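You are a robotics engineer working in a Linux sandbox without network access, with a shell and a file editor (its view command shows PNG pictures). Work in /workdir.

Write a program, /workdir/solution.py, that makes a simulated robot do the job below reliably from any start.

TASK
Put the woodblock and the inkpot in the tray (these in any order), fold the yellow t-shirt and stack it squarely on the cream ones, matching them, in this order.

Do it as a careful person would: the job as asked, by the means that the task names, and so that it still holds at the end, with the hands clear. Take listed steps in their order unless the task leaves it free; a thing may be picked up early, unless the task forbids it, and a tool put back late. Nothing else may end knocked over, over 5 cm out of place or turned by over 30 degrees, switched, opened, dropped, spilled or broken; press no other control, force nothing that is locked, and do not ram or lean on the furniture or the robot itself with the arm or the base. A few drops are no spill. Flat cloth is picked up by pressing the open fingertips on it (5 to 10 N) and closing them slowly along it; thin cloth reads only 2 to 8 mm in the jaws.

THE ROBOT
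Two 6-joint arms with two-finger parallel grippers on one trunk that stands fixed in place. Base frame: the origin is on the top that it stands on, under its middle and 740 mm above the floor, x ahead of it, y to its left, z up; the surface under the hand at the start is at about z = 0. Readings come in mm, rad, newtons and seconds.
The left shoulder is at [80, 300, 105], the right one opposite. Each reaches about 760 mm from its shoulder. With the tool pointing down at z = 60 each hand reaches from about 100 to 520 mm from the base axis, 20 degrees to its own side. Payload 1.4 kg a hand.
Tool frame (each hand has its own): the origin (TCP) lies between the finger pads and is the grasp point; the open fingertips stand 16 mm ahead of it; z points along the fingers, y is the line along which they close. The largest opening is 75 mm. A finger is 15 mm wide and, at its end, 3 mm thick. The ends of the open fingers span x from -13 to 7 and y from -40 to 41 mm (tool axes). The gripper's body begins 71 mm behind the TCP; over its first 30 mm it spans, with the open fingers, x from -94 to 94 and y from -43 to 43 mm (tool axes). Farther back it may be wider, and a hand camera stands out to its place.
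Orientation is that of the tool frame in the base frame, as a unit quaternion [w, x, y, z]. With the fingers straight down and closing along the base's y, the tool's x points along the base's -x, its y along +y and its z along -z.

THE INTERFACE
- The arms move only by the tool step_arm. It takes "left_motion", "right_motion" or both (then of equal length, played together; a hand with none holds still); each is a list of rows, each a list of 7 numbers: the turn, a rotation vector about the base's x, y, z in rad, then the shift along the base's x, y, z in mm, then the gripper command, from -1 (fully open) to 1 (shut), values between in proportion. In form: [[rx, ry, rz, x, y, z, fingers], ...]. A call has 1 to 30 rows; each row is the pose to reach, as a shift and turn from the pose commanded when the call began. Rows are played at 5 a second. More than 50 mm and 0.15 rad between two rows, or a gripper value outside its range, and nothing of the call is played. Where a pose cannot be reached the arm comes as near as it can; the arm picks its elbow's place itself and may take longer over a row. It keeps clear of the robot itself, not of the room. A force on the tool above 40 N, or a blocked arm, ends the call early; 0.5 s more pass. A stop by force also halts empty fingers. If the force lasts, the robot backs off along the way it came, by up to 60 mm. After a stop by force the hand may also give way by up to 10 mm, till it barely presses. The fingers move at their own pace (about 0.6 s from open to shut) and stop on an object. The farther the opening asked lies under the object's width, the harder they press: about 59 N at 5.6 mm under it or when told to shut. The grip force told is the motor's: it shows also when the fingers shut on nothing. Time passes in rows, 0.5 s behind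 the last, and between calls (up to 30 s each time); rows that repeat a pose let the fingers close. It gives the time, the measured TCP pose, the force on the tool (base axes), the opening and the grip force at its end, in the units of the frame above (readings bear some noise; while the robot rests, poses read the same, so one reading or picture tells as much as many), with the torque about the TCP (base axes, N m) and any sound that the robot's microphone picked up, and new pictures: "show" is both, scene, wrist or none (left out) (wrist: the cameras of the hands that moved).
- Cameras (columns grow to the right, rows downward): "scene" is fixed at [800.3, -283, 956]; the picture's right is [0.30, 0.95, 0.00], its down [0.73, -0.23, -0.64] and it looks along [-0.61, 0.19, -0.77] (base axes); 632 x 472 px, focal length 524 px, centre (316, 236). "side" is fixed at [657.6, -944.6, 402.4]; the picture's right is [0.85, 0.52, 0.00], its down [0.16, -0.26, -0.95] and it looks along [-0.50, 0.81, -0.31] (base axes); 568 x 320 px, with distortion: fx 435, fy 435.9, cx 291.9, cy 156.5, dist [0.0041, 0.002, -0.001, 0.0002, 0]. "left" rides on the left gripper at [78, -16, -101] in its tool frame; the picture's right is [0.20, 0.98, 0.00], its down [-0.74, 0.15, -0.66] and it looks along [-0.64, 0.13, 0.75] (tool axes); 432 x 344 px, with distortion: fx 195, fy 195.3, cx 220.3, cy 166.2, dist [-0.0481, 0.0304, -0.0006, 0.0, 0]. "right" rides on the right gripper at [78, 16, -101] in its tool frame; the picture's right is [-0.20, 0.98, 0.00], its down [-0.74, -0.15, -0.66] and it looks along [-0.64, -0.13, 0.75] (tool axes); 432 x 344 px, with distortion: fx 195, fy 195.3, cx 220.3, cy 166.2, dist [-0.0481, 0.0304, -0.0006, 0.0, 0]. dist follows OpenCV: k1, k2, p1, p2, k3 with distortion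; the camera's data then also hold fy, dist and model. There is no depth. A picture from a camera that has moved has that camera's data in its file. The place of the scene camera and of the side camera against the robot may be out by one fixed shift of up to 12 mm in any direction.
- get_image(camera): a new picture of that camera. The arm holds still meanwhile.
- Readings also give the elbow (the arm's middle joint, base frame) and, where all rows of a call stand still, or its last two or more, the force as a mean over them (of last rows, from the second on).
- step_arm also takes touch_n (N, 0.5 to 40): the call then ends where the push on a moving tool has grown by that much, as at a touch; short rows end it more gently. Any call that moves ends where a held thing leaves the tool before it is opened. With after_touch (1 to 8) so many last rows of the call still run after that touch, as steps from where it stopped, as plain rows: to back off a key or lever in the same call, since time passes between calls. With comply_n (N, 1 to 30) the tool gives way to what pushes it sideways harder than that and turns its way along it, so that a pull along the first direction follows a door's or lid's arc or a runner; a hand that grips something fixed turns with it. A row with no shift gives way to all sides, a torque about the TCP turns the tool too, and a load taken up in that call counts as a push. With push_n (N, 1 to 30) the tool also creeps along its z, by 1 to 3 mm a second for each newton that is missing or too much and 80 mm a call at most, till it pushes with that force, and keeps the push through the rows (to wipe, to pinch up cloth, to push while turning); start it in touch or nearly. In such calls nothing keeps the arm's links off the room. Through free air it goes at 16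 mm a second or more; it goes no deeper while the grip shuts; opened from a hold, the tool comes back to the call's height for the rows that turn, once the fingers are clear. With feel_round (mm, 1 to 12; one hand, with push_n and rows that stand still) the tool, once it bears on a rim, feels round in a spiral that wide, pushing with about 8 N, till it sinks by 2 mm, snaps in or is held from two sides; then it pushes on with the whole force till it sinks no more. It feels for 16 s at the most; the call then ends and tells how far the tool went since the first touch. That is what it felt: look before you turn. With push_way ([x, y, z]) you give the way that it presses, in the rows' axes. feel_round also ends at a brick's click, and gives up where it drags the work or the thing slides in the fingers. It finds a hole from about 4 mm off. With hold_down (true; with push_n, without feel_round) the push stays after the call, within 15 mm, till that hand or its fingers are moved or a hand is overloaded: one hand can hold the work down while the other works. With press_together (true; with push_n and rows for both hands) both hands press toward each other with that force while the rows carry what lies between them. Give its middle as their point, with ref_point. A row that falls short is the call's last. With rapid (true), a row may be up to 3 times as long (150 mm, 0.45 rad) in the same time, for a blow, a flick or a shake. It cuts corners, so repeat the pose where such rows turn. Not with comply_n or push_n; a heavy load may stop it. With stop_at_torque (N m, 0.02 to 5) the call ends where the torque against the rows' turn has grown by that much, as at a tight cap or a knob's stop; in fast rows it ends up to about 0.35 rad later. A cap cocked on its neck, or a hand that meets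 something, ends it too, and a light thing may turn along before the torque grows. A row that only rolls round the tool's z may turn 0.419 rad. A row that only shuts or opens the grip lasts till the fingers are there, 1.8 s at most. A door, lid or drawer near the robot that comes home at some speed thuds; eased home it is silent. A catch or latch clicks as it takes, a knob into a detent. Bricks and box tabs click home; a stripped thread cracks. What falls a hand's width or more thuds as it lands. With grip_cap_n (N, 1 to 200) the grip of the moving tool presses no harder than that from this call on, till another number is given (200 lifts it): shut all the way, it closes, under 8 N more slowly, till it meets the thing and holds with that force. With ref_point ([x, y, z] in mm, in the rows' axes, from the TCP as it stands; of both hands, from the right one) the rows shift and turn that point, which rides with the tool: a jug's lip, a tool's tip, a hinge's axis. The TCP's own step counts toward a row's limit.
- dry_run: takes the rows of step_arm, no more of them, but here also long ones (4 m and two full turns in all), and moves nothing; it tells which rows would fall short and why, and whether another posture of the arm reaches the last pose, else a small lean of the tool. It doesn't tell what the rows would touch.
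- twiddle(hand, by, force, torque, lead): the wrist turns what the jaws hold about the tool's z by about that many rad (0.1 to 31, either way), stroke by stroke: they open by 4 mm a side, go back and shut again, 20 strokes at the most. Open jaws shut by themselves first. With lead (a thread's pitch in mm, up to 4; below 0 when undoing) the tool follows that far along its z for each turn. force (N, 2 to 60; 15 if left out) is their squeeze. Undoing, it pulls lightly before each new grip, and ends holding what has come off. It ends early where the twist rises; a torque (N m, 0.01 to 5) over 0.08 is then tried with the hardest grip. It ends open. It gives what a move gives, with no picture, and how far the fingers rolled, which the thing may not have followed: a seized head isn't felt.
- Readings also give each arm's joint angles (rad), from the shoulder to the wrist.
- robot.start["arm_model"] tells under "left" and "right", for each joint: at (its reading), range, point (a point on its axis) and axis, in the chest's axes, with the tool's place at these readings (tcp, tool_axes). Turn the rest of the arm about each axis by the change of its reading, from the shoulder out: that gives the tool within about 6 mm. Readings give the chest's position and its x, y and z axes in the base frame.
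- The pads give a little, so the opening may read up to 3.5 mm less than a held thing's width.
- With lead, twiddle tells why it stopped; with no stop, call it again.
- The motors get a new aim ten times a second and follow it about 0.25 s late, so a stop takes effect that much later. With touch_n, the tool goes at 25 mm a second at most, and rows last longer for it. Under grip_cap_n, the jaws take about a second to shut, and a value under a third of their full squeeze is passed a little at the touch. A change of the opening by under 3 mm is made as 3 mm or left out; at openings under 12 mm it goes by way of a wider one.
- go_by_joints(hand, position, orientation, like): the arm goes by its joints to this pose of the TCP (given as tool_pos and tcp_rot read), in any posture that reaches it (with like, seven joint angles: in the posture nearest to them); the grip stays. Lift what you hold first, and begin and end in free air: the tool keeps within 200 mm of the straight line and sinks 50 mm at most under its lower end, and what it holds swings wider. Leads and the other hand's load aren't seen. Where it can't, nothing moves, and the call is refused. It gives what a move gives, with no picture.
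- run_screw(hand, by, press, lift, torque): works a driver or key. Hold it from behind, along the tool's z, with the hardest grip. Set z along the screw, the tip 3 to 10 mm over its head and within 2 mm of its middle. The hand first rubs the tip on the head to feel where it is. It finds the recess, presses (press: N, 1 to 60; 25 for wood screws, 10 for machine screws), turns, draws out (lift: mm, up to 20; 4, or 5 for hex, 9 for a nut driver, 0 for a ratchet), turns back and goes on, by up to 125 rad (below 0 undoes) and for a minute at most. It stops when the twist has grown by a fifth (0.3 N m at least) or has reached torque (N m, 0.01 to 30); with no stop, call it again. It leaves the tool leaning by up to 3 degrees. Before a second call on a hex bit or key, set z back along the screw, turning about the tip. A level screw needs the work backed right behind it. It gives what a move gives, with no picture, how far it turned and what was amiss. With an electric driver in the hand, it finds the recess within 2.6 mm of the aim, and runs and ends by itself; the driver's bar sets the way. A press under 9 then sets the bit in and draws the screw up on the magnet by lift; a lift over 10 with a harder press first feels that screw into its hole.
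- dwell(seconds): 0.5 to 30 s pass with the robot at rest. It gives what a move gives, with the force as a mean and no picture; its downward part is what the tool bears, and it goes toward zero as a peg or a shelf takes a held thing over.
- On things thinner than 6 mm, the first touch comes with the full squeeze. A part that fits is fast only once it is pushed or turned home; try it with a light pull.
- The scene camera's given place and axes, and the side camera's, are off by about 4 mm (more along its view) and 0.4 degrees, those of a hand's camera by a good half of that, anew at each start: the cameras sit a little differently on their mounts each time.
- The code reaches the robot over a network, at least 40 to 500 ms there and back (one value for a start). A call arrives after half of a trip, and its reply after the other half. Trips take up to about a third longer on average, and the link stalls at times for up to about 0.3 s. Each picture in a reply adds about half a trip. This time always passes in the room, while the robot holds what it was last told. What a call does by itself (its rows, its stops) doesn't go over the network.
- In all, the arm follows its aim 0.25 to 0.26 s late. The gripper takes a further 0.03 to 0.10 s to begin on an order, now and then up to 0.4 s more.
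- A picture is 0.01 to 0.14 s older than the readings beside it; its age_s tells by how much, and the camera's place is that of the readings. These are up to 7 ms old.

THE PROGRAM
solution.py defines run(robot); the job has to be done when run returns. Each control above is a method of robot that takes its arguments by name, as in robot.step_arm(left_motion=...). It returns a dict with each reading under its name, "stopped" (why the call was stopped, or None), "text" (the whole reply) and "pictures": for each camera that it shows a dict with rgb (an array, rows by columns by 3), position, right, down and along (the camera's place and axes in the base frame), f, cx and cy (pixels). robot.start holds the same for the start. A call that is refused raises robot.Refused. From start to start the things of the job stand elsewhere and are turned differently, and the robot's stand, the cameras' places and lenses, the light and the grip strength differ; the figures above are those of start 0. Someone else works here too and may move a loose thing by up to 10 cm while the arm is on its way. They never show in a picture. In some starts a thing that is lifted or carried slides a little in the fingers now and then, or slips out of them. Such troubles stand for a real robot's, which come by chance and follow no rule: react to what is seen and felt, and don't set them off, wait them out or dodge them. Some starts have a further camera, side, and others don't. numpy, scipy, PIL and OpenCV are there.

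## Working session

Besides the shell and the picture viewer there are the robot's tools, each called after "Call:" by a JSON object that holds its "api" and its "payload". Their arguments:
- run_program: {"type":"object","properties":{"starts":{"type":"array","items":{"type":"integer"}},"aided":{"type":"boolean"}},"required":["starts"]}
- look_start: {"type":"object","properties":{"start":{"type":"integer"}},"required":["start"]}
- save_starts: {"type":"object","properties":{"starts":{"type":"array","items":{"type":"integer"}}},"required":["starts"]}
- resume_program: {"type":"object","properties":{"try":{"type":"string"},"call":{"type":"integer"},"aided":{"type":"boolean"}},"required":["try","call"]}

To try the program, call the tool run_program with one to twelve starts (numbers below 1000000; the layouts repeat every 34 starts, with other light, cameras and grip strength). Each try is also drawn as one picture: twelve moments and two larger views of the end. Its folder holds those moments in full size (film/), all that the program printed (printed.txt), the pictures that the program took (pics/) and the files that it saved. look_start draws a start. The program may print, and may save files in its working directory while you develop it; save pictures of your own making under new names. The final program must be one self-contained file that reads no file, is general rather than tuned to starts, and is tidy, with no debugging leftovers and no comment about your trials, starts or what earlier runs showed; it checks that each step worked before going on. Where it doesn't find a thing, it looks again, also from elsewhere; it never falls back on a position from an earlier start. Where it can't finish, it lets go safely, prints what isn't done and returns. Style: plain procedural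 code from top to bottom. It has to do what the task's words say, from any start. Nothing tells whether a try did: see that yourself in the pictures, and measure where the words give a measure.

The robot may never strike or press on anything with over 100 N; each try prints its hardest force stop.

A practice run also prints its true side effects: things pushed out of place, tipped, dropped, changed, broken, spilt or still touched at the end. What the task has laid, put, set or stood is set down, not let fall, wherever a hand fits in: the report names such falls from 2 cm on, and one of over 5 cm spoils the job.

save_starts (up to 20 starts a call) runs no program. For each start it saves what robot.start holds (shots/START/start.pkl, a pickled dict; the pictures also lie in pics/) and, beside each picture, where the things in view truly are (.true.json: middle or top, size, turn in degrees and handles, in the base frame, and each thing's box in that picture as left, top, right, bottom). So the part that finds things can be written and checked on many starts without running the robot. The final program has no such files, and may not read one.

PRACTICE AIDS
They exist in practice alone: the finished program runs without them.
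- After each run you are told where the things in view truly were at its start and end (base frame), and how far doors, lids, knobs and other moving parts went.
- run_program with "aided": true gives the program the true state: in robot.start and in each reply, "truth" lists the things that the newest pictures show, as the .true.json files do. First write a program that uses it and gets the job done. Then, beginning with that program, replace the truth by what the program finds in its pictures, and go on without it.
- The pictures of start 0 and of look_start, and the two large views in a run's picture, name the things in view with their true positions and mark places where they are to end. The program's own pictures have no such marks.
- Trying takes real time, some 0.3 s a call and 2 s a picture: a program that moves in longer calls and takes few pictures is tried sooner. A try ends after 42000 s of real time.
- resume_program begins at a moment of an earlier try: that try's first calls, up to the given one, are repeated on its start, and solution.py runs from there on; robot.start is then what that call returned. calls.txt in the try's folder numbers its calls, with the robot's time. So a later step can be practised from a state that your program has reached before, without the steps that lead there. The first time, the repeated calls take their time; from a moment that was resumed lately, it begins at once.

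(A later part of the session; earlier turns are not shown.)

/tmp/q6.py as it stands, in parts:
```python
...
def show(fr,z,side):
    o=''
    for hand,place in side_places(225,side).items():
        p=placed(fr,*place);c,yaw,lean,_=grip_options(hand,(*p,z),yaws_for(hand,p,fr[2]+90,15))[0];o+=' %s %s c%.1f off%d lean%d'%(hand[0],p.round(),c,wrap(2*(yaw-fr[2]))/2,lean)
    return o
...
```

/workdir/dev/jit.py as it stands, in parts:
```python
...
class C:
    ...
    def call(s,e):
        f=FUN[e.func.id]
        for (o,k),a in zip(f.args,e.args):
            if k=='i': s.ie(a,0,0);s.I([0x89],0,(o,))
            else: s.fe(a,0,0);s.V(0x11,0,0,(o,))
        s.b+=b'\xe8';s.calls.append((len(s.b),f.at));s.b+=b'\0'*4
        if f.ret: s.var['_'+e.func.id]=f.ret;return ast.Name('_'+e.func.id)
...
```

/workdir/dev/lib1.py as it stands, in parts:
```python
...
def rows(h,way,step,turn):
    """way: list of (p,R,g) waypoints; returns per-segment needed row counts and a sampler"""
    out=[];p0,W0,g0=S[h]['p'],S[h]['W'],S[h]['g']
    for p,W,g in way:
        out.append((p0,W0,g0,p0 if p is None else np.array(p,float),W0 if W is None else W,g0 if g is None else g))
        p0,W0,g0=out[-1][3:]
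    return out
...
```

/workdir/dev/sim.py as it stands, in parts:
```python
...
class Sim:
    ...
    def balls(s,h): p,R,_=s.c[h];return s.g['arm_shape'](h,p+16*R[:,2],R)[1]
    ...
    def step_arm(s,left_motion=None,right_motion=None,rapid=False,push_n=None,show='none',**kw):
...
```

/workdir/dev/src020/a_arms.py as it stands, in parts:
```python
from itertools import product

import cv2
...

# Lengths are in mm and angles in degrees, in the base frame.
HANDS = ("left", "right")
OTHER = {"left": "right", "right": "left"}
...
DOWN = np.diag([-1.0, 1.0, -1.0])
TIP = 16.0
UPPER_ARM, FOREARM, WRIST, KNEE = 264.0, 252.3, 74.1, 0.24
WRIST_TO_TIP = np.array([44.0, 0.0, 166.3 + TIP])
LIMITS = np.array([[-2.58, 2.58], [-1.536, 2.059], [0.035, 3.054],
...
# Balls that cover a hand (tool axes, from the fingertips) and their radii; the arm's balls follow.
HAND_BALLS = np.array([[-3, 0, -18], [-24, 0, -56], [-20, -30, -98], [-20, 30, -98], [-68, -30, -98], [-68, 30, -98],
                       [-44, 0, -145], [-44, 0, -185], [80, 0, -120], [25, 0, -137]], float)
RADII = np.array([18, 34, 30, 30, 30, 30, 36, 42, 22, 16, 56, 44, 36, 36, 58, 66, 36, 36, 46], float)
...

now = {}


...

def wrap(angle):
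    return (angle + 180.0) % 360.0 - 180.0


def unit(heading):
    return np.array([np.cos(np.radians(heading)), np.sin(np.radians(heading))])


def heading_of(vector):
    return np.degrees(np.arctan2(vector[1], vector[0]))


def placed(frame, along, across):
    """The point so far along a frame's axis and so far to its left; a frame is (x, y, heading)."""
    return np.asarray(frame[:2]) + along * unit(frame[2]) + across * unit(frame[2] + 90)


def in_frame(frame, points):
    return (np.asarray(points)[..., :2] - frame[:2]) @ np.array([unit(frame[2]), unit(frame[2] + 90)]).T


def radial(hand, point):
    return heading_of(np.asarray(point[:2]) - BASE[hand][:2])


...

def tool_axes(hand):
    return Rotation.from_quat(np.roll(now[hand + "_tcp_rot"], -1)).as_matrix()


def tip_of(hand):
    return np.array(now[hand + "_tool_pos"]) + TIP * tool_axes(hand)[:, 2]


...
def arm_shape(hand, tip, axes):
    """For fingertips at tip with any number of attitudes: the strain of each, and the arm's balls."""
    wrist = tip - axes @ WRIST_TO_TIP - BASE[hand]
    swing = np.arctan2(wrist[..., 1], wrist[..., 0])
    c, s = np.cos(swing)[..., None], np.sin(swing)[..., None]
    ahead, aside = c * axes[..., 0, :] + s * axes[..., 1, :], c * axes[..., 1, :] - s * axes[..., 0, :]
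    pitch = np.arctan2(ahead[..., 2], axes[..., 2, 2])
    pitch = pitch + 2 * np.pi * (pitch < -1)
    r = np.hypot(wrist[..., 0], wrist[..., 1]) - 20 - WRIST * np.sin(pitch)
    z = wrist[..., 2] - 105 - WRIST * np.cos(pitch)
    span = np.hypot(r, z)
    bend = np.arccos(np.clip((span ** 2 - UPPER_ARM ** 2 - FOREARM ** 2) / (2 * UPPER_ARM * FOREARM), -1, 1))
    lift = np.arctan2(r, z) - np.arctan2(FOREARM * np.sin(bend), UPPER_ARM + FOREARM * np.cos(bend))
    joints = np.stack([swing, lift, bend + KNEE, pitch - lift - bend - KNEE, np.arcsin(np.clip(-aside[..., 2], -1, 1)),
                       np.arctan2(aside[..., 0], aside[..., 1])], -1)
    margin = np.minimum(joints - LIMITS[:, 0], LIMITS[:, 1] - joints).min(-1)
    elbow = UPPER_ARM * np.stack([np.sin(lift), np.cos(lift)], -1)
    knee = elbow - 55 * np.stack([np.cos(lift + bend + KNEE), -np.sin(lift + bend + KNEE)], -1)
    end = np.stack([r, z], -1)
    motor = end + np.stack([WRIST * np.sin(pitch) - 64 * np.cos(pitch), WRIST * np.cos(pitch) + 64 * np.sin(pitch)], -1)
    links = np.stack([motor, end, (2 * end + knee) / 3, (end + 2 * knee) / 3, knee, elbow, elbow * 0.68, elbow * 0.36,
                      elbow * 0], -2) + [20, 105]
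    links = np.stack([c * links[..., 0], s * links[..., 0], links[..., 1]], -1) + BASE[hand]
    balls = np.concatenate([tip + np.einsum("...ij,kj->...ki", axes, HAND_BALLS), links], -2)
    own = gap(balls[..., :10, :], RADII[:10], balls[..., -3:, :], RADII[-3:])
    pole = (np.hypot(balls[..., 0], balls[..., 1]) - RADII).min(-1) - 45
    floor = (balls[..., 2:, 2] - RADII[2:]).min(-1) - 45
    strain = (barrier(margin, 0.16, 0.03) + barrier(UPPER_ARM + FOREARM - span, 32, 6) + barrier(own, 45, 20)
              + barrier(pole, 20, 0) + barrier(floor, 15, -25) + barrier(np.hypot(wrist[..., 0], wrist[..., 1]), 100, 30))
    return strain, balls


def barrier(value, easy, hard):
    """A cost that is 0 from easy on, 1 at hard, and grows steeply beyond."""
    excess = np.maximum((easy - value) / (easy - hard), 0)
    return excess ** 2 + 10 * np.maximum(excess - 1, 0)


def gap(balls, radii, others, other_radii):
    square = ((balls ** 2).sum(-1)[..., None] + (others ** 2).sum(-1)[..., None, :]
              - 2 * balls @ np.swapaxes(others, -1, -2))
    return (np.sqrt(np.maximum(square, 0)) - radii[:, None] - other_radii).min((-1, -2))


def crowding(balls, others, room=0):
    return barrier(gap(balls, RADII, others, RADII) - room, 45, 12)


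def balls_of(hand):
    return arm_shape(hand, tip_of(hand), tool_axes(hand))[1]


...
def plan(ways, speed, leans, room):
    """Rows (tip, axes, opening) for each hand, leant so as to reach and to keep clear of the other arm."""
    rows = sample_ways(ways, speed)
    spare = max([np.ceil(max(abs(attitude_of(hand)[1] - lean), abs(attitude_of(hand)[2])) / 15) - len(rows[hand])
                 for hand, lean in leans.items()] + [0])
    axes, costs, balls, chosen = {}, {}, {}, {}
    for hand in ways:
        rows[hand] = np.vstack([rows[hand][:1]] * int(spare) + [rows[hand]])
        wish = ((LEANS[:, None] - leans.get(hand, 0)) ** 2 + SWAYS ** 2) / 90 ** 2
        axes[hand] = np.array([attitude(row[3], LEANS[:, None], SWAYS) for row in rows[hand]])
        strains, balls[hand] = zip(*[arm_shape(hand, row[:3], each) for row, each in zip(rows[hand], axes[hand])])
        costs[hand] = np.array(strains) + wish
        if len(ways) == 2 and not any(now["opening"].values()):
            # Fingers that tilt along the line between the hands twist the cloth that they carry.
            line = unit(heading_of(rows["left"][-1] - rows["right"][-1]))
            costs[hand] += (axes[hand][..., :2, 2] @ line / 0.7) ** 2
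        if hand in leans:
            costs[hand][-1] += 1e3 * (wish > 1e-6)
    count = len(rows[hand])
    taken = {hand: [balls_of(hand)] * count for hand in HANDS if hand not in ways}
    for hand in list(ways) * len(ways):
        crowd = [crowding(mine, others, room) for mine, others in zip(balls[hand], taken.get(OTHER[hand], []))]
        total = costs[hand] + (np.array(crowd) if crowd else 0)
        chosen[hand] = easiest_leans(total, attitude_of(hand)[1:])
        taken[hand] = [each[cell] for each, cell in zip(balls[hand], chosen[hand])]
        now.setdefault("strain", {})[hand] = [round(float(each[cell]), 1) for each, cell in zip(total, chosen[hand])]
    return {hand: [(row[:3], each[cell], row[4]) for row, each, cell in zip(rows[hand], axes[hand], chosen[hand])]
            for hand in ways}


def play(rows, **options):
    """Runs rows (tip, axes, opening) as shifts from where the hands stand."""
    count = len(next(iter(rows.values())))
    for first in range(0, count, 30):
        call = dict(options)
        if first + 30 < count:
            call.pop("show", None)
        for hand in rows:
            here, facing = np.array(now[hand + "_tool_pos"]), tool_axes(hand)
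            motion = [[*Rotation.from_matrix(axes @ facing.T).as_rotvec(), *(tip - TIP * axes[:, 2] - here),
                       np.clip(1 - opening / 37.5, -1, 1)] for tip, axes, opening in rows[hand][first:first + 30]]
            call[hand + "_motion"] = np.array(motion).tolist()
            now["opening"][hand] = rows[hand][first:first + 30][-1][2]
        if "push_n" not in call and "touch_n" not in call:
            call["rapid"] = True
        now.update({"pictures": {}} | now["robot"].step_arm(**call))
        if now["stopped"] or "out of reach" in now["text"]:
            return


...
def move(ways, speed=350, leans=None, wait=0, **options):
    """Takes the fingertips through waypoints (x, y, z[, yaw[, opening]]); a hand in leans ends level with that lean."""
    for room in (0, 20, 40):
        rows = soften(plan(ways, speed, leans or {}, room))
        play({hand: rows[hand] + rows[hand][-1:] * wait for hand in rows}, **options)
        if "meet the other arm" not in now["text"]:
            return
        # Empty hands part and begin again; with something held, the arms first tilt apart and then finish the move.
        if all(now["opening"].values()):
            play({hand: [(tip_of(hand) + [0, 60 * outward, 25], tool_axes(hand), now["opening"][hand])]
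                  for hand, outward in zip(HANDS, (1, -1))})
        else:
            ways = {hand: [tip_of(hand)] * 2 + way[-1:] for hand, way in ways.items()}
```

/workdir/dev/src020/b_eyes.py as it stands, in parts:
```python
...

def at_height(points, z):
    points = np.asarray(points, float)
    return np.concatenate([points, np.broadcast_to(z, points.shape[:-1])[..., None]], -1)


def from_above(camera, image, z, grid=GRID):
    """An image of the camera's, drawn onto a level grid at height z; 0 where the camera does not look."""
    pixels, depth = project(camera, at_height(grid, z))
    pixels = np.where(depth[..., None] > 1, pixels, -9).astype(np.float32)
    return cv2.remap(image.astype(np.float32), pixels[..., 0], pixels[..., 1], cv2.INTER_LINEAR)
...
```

```bash
cd /workdir; python3 - <<'E'
import re
def sub(path, pairs):
    s=open(path).read()
    for a,b in pairs:
        assert s.count(a)==1,(path,a,s.count(a))
        s=s.replace(a,b)
    open(path,'w').write(s)

sub('src/a_arms.py',[
('from itertools import product\n','''"""Puts the inkpot and the woodblock in the tray, then folds the yellow t-shirt onto the cream ones.

The heap is dragged out by a sleeve until its shoulders show. Hung from these, the shirt is laid on the pile in half;
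hung again from one side, it is laid down with both sides tucked under, so that its collar shows on top.

Lengths are in mm and angles in degrees, in the base frame. A frame is (x, y, heading).
"""
from itertools import product
'''),
('# Lengths are in mm and angles in degrees, in the base frame.\n',''),
('TIP = 16.0\n','TIP = 16.0\n# The arm\'s links, the bend that is built into its elbow (rad), and the ranges of its joints (rad).\n'),
('''HAND_BALLS = np.array([[-3, 0, -18], [-24, 0, -56], [-20, -30, -98], [-20, 30, -98], [-68, -30, -98], [-68, 30, -98],
                       [-44, 0, -145], [-44, 0, -185], [80, 0, -120], [25, 0, -137]], float)''',
'''HAND_BALLS = np.array([[-3, 0, -18], [-24, 0, -56], [-20, -30, -98], [-20, 30, -98], [-68, -30, -98],
                       [-68, 30, -98], [-44, 0, -145], [-44, 0, -185], [80, 0, -120], [25, 0, -137]], float)'''),
('now = {}\n','# The newest readings and pictures, and what is known of the cameras and the tray.\nnow = {}\n'),
('def wrap(angle):\n','def wrap(angle):\n    """The same angle between -180 and 180."""\n'),
('def unit(heading):\n','def unit(heading):\n    """The unit vector along a heading."""\n'),
('def heading_of(vector):\n','def heading_of(vector):\n    """The heading of a vector, seen from above."""\n'),
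(' and so far to its left; a frame is (x, y, heading)."""',' and so far to its left."""'),
('def in_frame(frame, points):\n','def in_frame(frame, points):\n    """How far along a frame\'s axis and how far to its left points lie."""\n'),
('def radial(hand, point):\n','def at_height(points, z):\n    """Points on the table, raised to z."""\n    points = np.asarray(points, float)\n    return np.concatenate([points, np.broadcast_to(z, points.shape[:-1])[..., None]], -1)\n\n\ndef radial(hand, point):\n    """The heading from an arm\'s base to a point."""\n'),
('def tool_axes(hand):\n','def tool_axes(hand):\n    """The tool\'s axes as columns."""\n'),
('def tip_of(hand):\n','def tip_of(hand):\n    """The point between the fingertips."""\n'),
('''    joints = np.stack([swing, lift, bend + KNEE, pitch - lift - bend - KNEE, np.arcsin(np.clip(-aside[..., 2], -1, 1)),
                       np.arctan2(aside[..., 0], aside[..., 1])], -1)
''','''    joints = np.stack([slew, lift, bend + KNEE, pitch - lift - bend - KNEE,
                       np.arcsin(np.clip(-aside[..., 2], -1, 1)), np.arctan2(aside[..., 0], aside[..., 1])], -1)
'''),
('''    swing = np.arctan2(wrist[..., 1], wrist[..., 0])
    c, s = np.cos(swing)[..., None], np.sin(swing)[..., None]
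''','''    slew, radius = np.arctan2(wrist[..., 1], wrist[..., 0]), np.hypot(wrist[..., 0], wrist[..., 1])
    c, s = np.cos(slew)[..., None], np.sin(slew)[..., None]
'''),
('r = np.hypot(wrist[..., 0], wrist[..., 1]) - 20','r = radius - 20'),
('''    elbow = UPPER_ARM * np.stack''','''
    elbow = UPPER_ARM * np.stack'''),
('''    motor = end + np.stack([WRIST * np.sin(pitch) - 64 * np.cos(pitch), WRIST * np.cos(pitch) + 64 * np.sin(pitch)], -1)
    links = np.stack([motor, end, (2 * end + knee) / 3, (end + 2 * knee) / 3, knee, elbow, elbow * 0.68, elbow * 0.36,
                      elbow * 0], -2) + [20, 105]
''','''    motor = end + np.stack([np.sin(pitch), np.cos(pitch)], -1) @ [[WRIST, 64], [-64, WRIST]]
    links = np.stack([motor, end, (2 * end + knee) / 3, (end + 2 * knee) / 3, knee,
                      elbow, elbow * 0.68, elbow * 0.36, elbow * 0], -2) + [20, 105]
'''),
('''    own = gap(balls''','''
    own = gap(balls'''),
('barrier(np.hypot(wrist[..., 0], wrist[..., 1]), 100, 30))','barrier(radius, 100, 30))'),
('def gap(balls, radii, others, other_radii):\n','def gap(balls, radii, others, other_radii):\n    """The least distance between two sets of balls."""\n'),
('def crowding(balls, others, room=0):\n','def crowding(balls, others, room=0):\n    """The cost of two arms being near each other."""\n'),
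('def balls_of(hand):\n','def balls_of(hand):\n    """The balls of an arm as it stands."""\n'),
('''        now.setdefault("strain", {})[hand] = [round(float(each[cell]), 1) for each, cell in zip(total, chosen[hand])]
''','''        now.setdefault("strain", {})[hand] = [round(float(each[cell]), 1) for each, cell in zip(total, chosen[hand])]  # dev
'''),
('''    """Takes the fingertips through waypoints (x, y, z[, yaw[, opening]]); a hand in leans ends level with that lean."""
''','''    """Takes the fingertips through waypoints (x, y, z[, yaw[, opening]]), and rests there for wait rows.

    A hand in leans ends level with that lean.
    """
'''),
('# Empty hands part and begin again; with something held, the arms first tilt apart and then finish the move.','# Empty hands part and begin again; with something held, the arms tilt apart and then finish the move.'),
('''        if "push_n" not in call and "touch_n" not in call:
            call["rapid"] = True
''','''        if "push_n" not in call:
            call["rapid"] = True
'''),
('''        now.update({"pictures": {}} | now["robot"].step_arm(**call))
''','''        now.update({"pictures": {}} | now["robot"].step_arm(**call))
'''),
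])
E
sed -n 195,290p src/a_arms.py; awk 'length>120{print FILENAME": "FNR": "length}' src/*.py
```

```text
    total = costs[0] + ((LEANS[:, None] - first[0]) ** 2 + (SWAYS - first[1]) ** 2) / 150
    total[(abs(LEANS[:, None] - first[0]) > 18) | (abs(SWAYS - first[1]) > 18)] += 1e4
    steps = np.arange(-3, 4)
    effort = (steps[:, None] ** 2 + steps ** 2).ravel() / 12
    choices = []
    for cost in costs[1:]:
        near = np.lib.stride_tricks.sliding_window_view(np.pad(total, 3, constant_values=1e9), (7, 7))
        near = near.reshape(total.shape + (49,)) + effort
        choices.append(near.argmin(-1))
        total = near.min(-1) + cost
    cells = [np.unravel_index(total.argmin(), total.shape)]
    for choice in reversed(choices):
        i, j = cells[-1]
        cells.append((i + choice[i, j] // 7 - 3, j + choice[i, j] % 7 - 3))
    return cells[::-1]


def sample_ways(ways, speed):
    """Rows (x, y, z, yaw, opening) through the waypoints, equally many for each hand."""
    rows = {hand: [np.array([*tip_of(hand), attitude_of(hand)[0], now["opening"][hand]])] for hand in ways}
    for k in range(max(len(way) for way in ways.values())):
        goals = {}
        for hand, way in ways.items():
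            goals[hand] = rows[hand][-1].copy()
            given = way[min(k, len(way) - 1)]
            goals[hand][:len(given)] = given
        count = max(max(np.linalg.norm(goals[hand][:3] - rows[hand][-1][:3]) / (speed / 5),
                        abs(goals[hand][3] - rows[hand][-1][3]) / 15, 1) for hand in ways)
        for hand in ways:
            rows[hand] += list(np.linspace(rows[hand][-1], goals[hand], int(np.ceil(count - 0.2)) + 1)[1:])
    return {hand: np.array(rows[hand][1:]) for hand in ways}


def plan(ways, speed, leans, room):
    """Rows (tip, axes, opening) for each hand, leant so as to reach and to keep clear of the other arm."""
    rows = sample_ways(ways, speed)
    spare = max([np.ceil(max(abs(attitude_of(hand)[1] - lean), abs(attitude_of(hand)[2])) / 15) - len(rows[hand])
                 for hand, lean in leans.items()] + [0])
    axes, costs, balls, chosen = {}, {}, {}, {}
    for hand in ways:
        rows[hand] = np.vstack([rows[hand][:1]] * int(spare) + [rows[hand]])
        wish = ((LEANS[:, None] - leans.get(hand, 0)) ** 2 + SWAYS ** 2) / 90 ** 2
        axes[hand] = np.array([attitude(row[3], LEANS[:, None], SWAYS) for row in rows[hand]])
        strains, balls[hand] = zip(*[arm_shape(hand, row[:3], each) for row, each in zip(rows[hand], axes[hand])])
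        costs[hand] = np.array(strains) + wish
        if len(ways) == 2 and not any(now["opening"].values()):
            # Fingers that tilt along the line between the hands twist the cloth that they carry.
            line = unit(heading_of(rows["left"][-1] - rows["right"][-1]))
            costs[hand] += (axes[hand][..., :2, 2] @ line / 0.7) ** 2
        if hand in leans:
            costs[hand][-1] += 1e3 * (wish > 1e-6)
    count = len(rows[hand])
    taken = {hand: [balls_of(hand)] * count for hand in HANDS if hand not in ways}
    for hand in list(ways) * len(ways):
        crowd = [crowding(mine, others, room) for mine, others in zip(balls[hand], taken.get(OTHER[hand], []))]
        total = costs[hand] + (np.array(crowd) if crowd else 0)
        chosen[hand] = easiest_leans(total, attitude_of(hand)[1:])
        taken[hand] = [each[cell] for each, cell in zip(balls[hand], chosen[hand])]
        now.setdefault("strain", {})[hand] = [round(float(each[cell]), 1) for each, cell in zip(total, chosen[hand])]  # dev
    return {hand: [(row[:3], each[cell], row[4]) for row, each, cell in zip(rows[hand], axes[hand], chosen[hand])]
            for hand in ways}


def play(rows, **options):
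    """Runs rows (tip, axes, opening) as shifts from where the hands stand."""
    count = len(next(iter(rows.values())))
    for first in range(0, count, 30):
        call = dict(options)
        if first + 30 < count:
            call.pop("show", None)
        for hand in rows:
            here, facing = np.array(now[hand + "_tool_pos"]), tool_axes(hand)
            motion = [[*Rotation.from_matrix(axes @ facing.T).as_rotvec(), *(tip - TIP * axes[:, 2] - here),
                       np.clip(1 - opening / 37.5, -1, 1)] for tip, axes, opening in rows[hand][first:first + 30]]
            call[hand + "_motion"] = np.array(motion).tolist()
            now["opening"][hand] = rows[hand][first:first + 30][-1][2]
        if "push_n" not in call:
            call["rapid"] = True
        now.update({"pictures": {}} | now["robot"].step_arm(**call))
        if now["stopped"] or "out of reach" in now["text"]:
            return


def soften(rows):
    """The rows, with more put in wherever a turn between two of them would be too long for the arm."""
    last = {hand: (tip_of(hand), tool_axes(hand)) for hand in rows}
    result = {hand: [] for hand in rows}
    for step in zip(*rows.values()):
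        turns = {hand: Rotation.from_matrix(row[1] @ last[hand][1].T).as_rotvec() for hand, row in zip(rows, step)}
        parts = 1 + int(max(np.linalg.norm(turn) for turn in turns.values()) / 0.44)
        for hand, (tip, axes, opening) in zip(rows, step):
            for share in np.arange(1, parts + 1) / parts:
                result[hand].append((last[hand][0] + share * (tip - last[hand][0]),
                                     Rotation.from_rotvec(share * turns[hand]).as_matrix() @ last[hand][1], opening))
            last[hand] = (tip, axes)
    return result
src/a_arms.py: 253: 124
src/b_eyes.py: 119: 128
src/b_eyes.py: 150: 123
src/b_eyes.py: 181: 121
src/d_things.py: 25: 124
src/d_things.py: 29: 122
src/d_things.py: 88: 126
src/e_shirt.py: 54: 123
src/e_shirt.py: 112: 127
src/e_shirt.py: 134: 173
src/e_shirt.py: 181: 132
src/f_run.py: 61: 133
```

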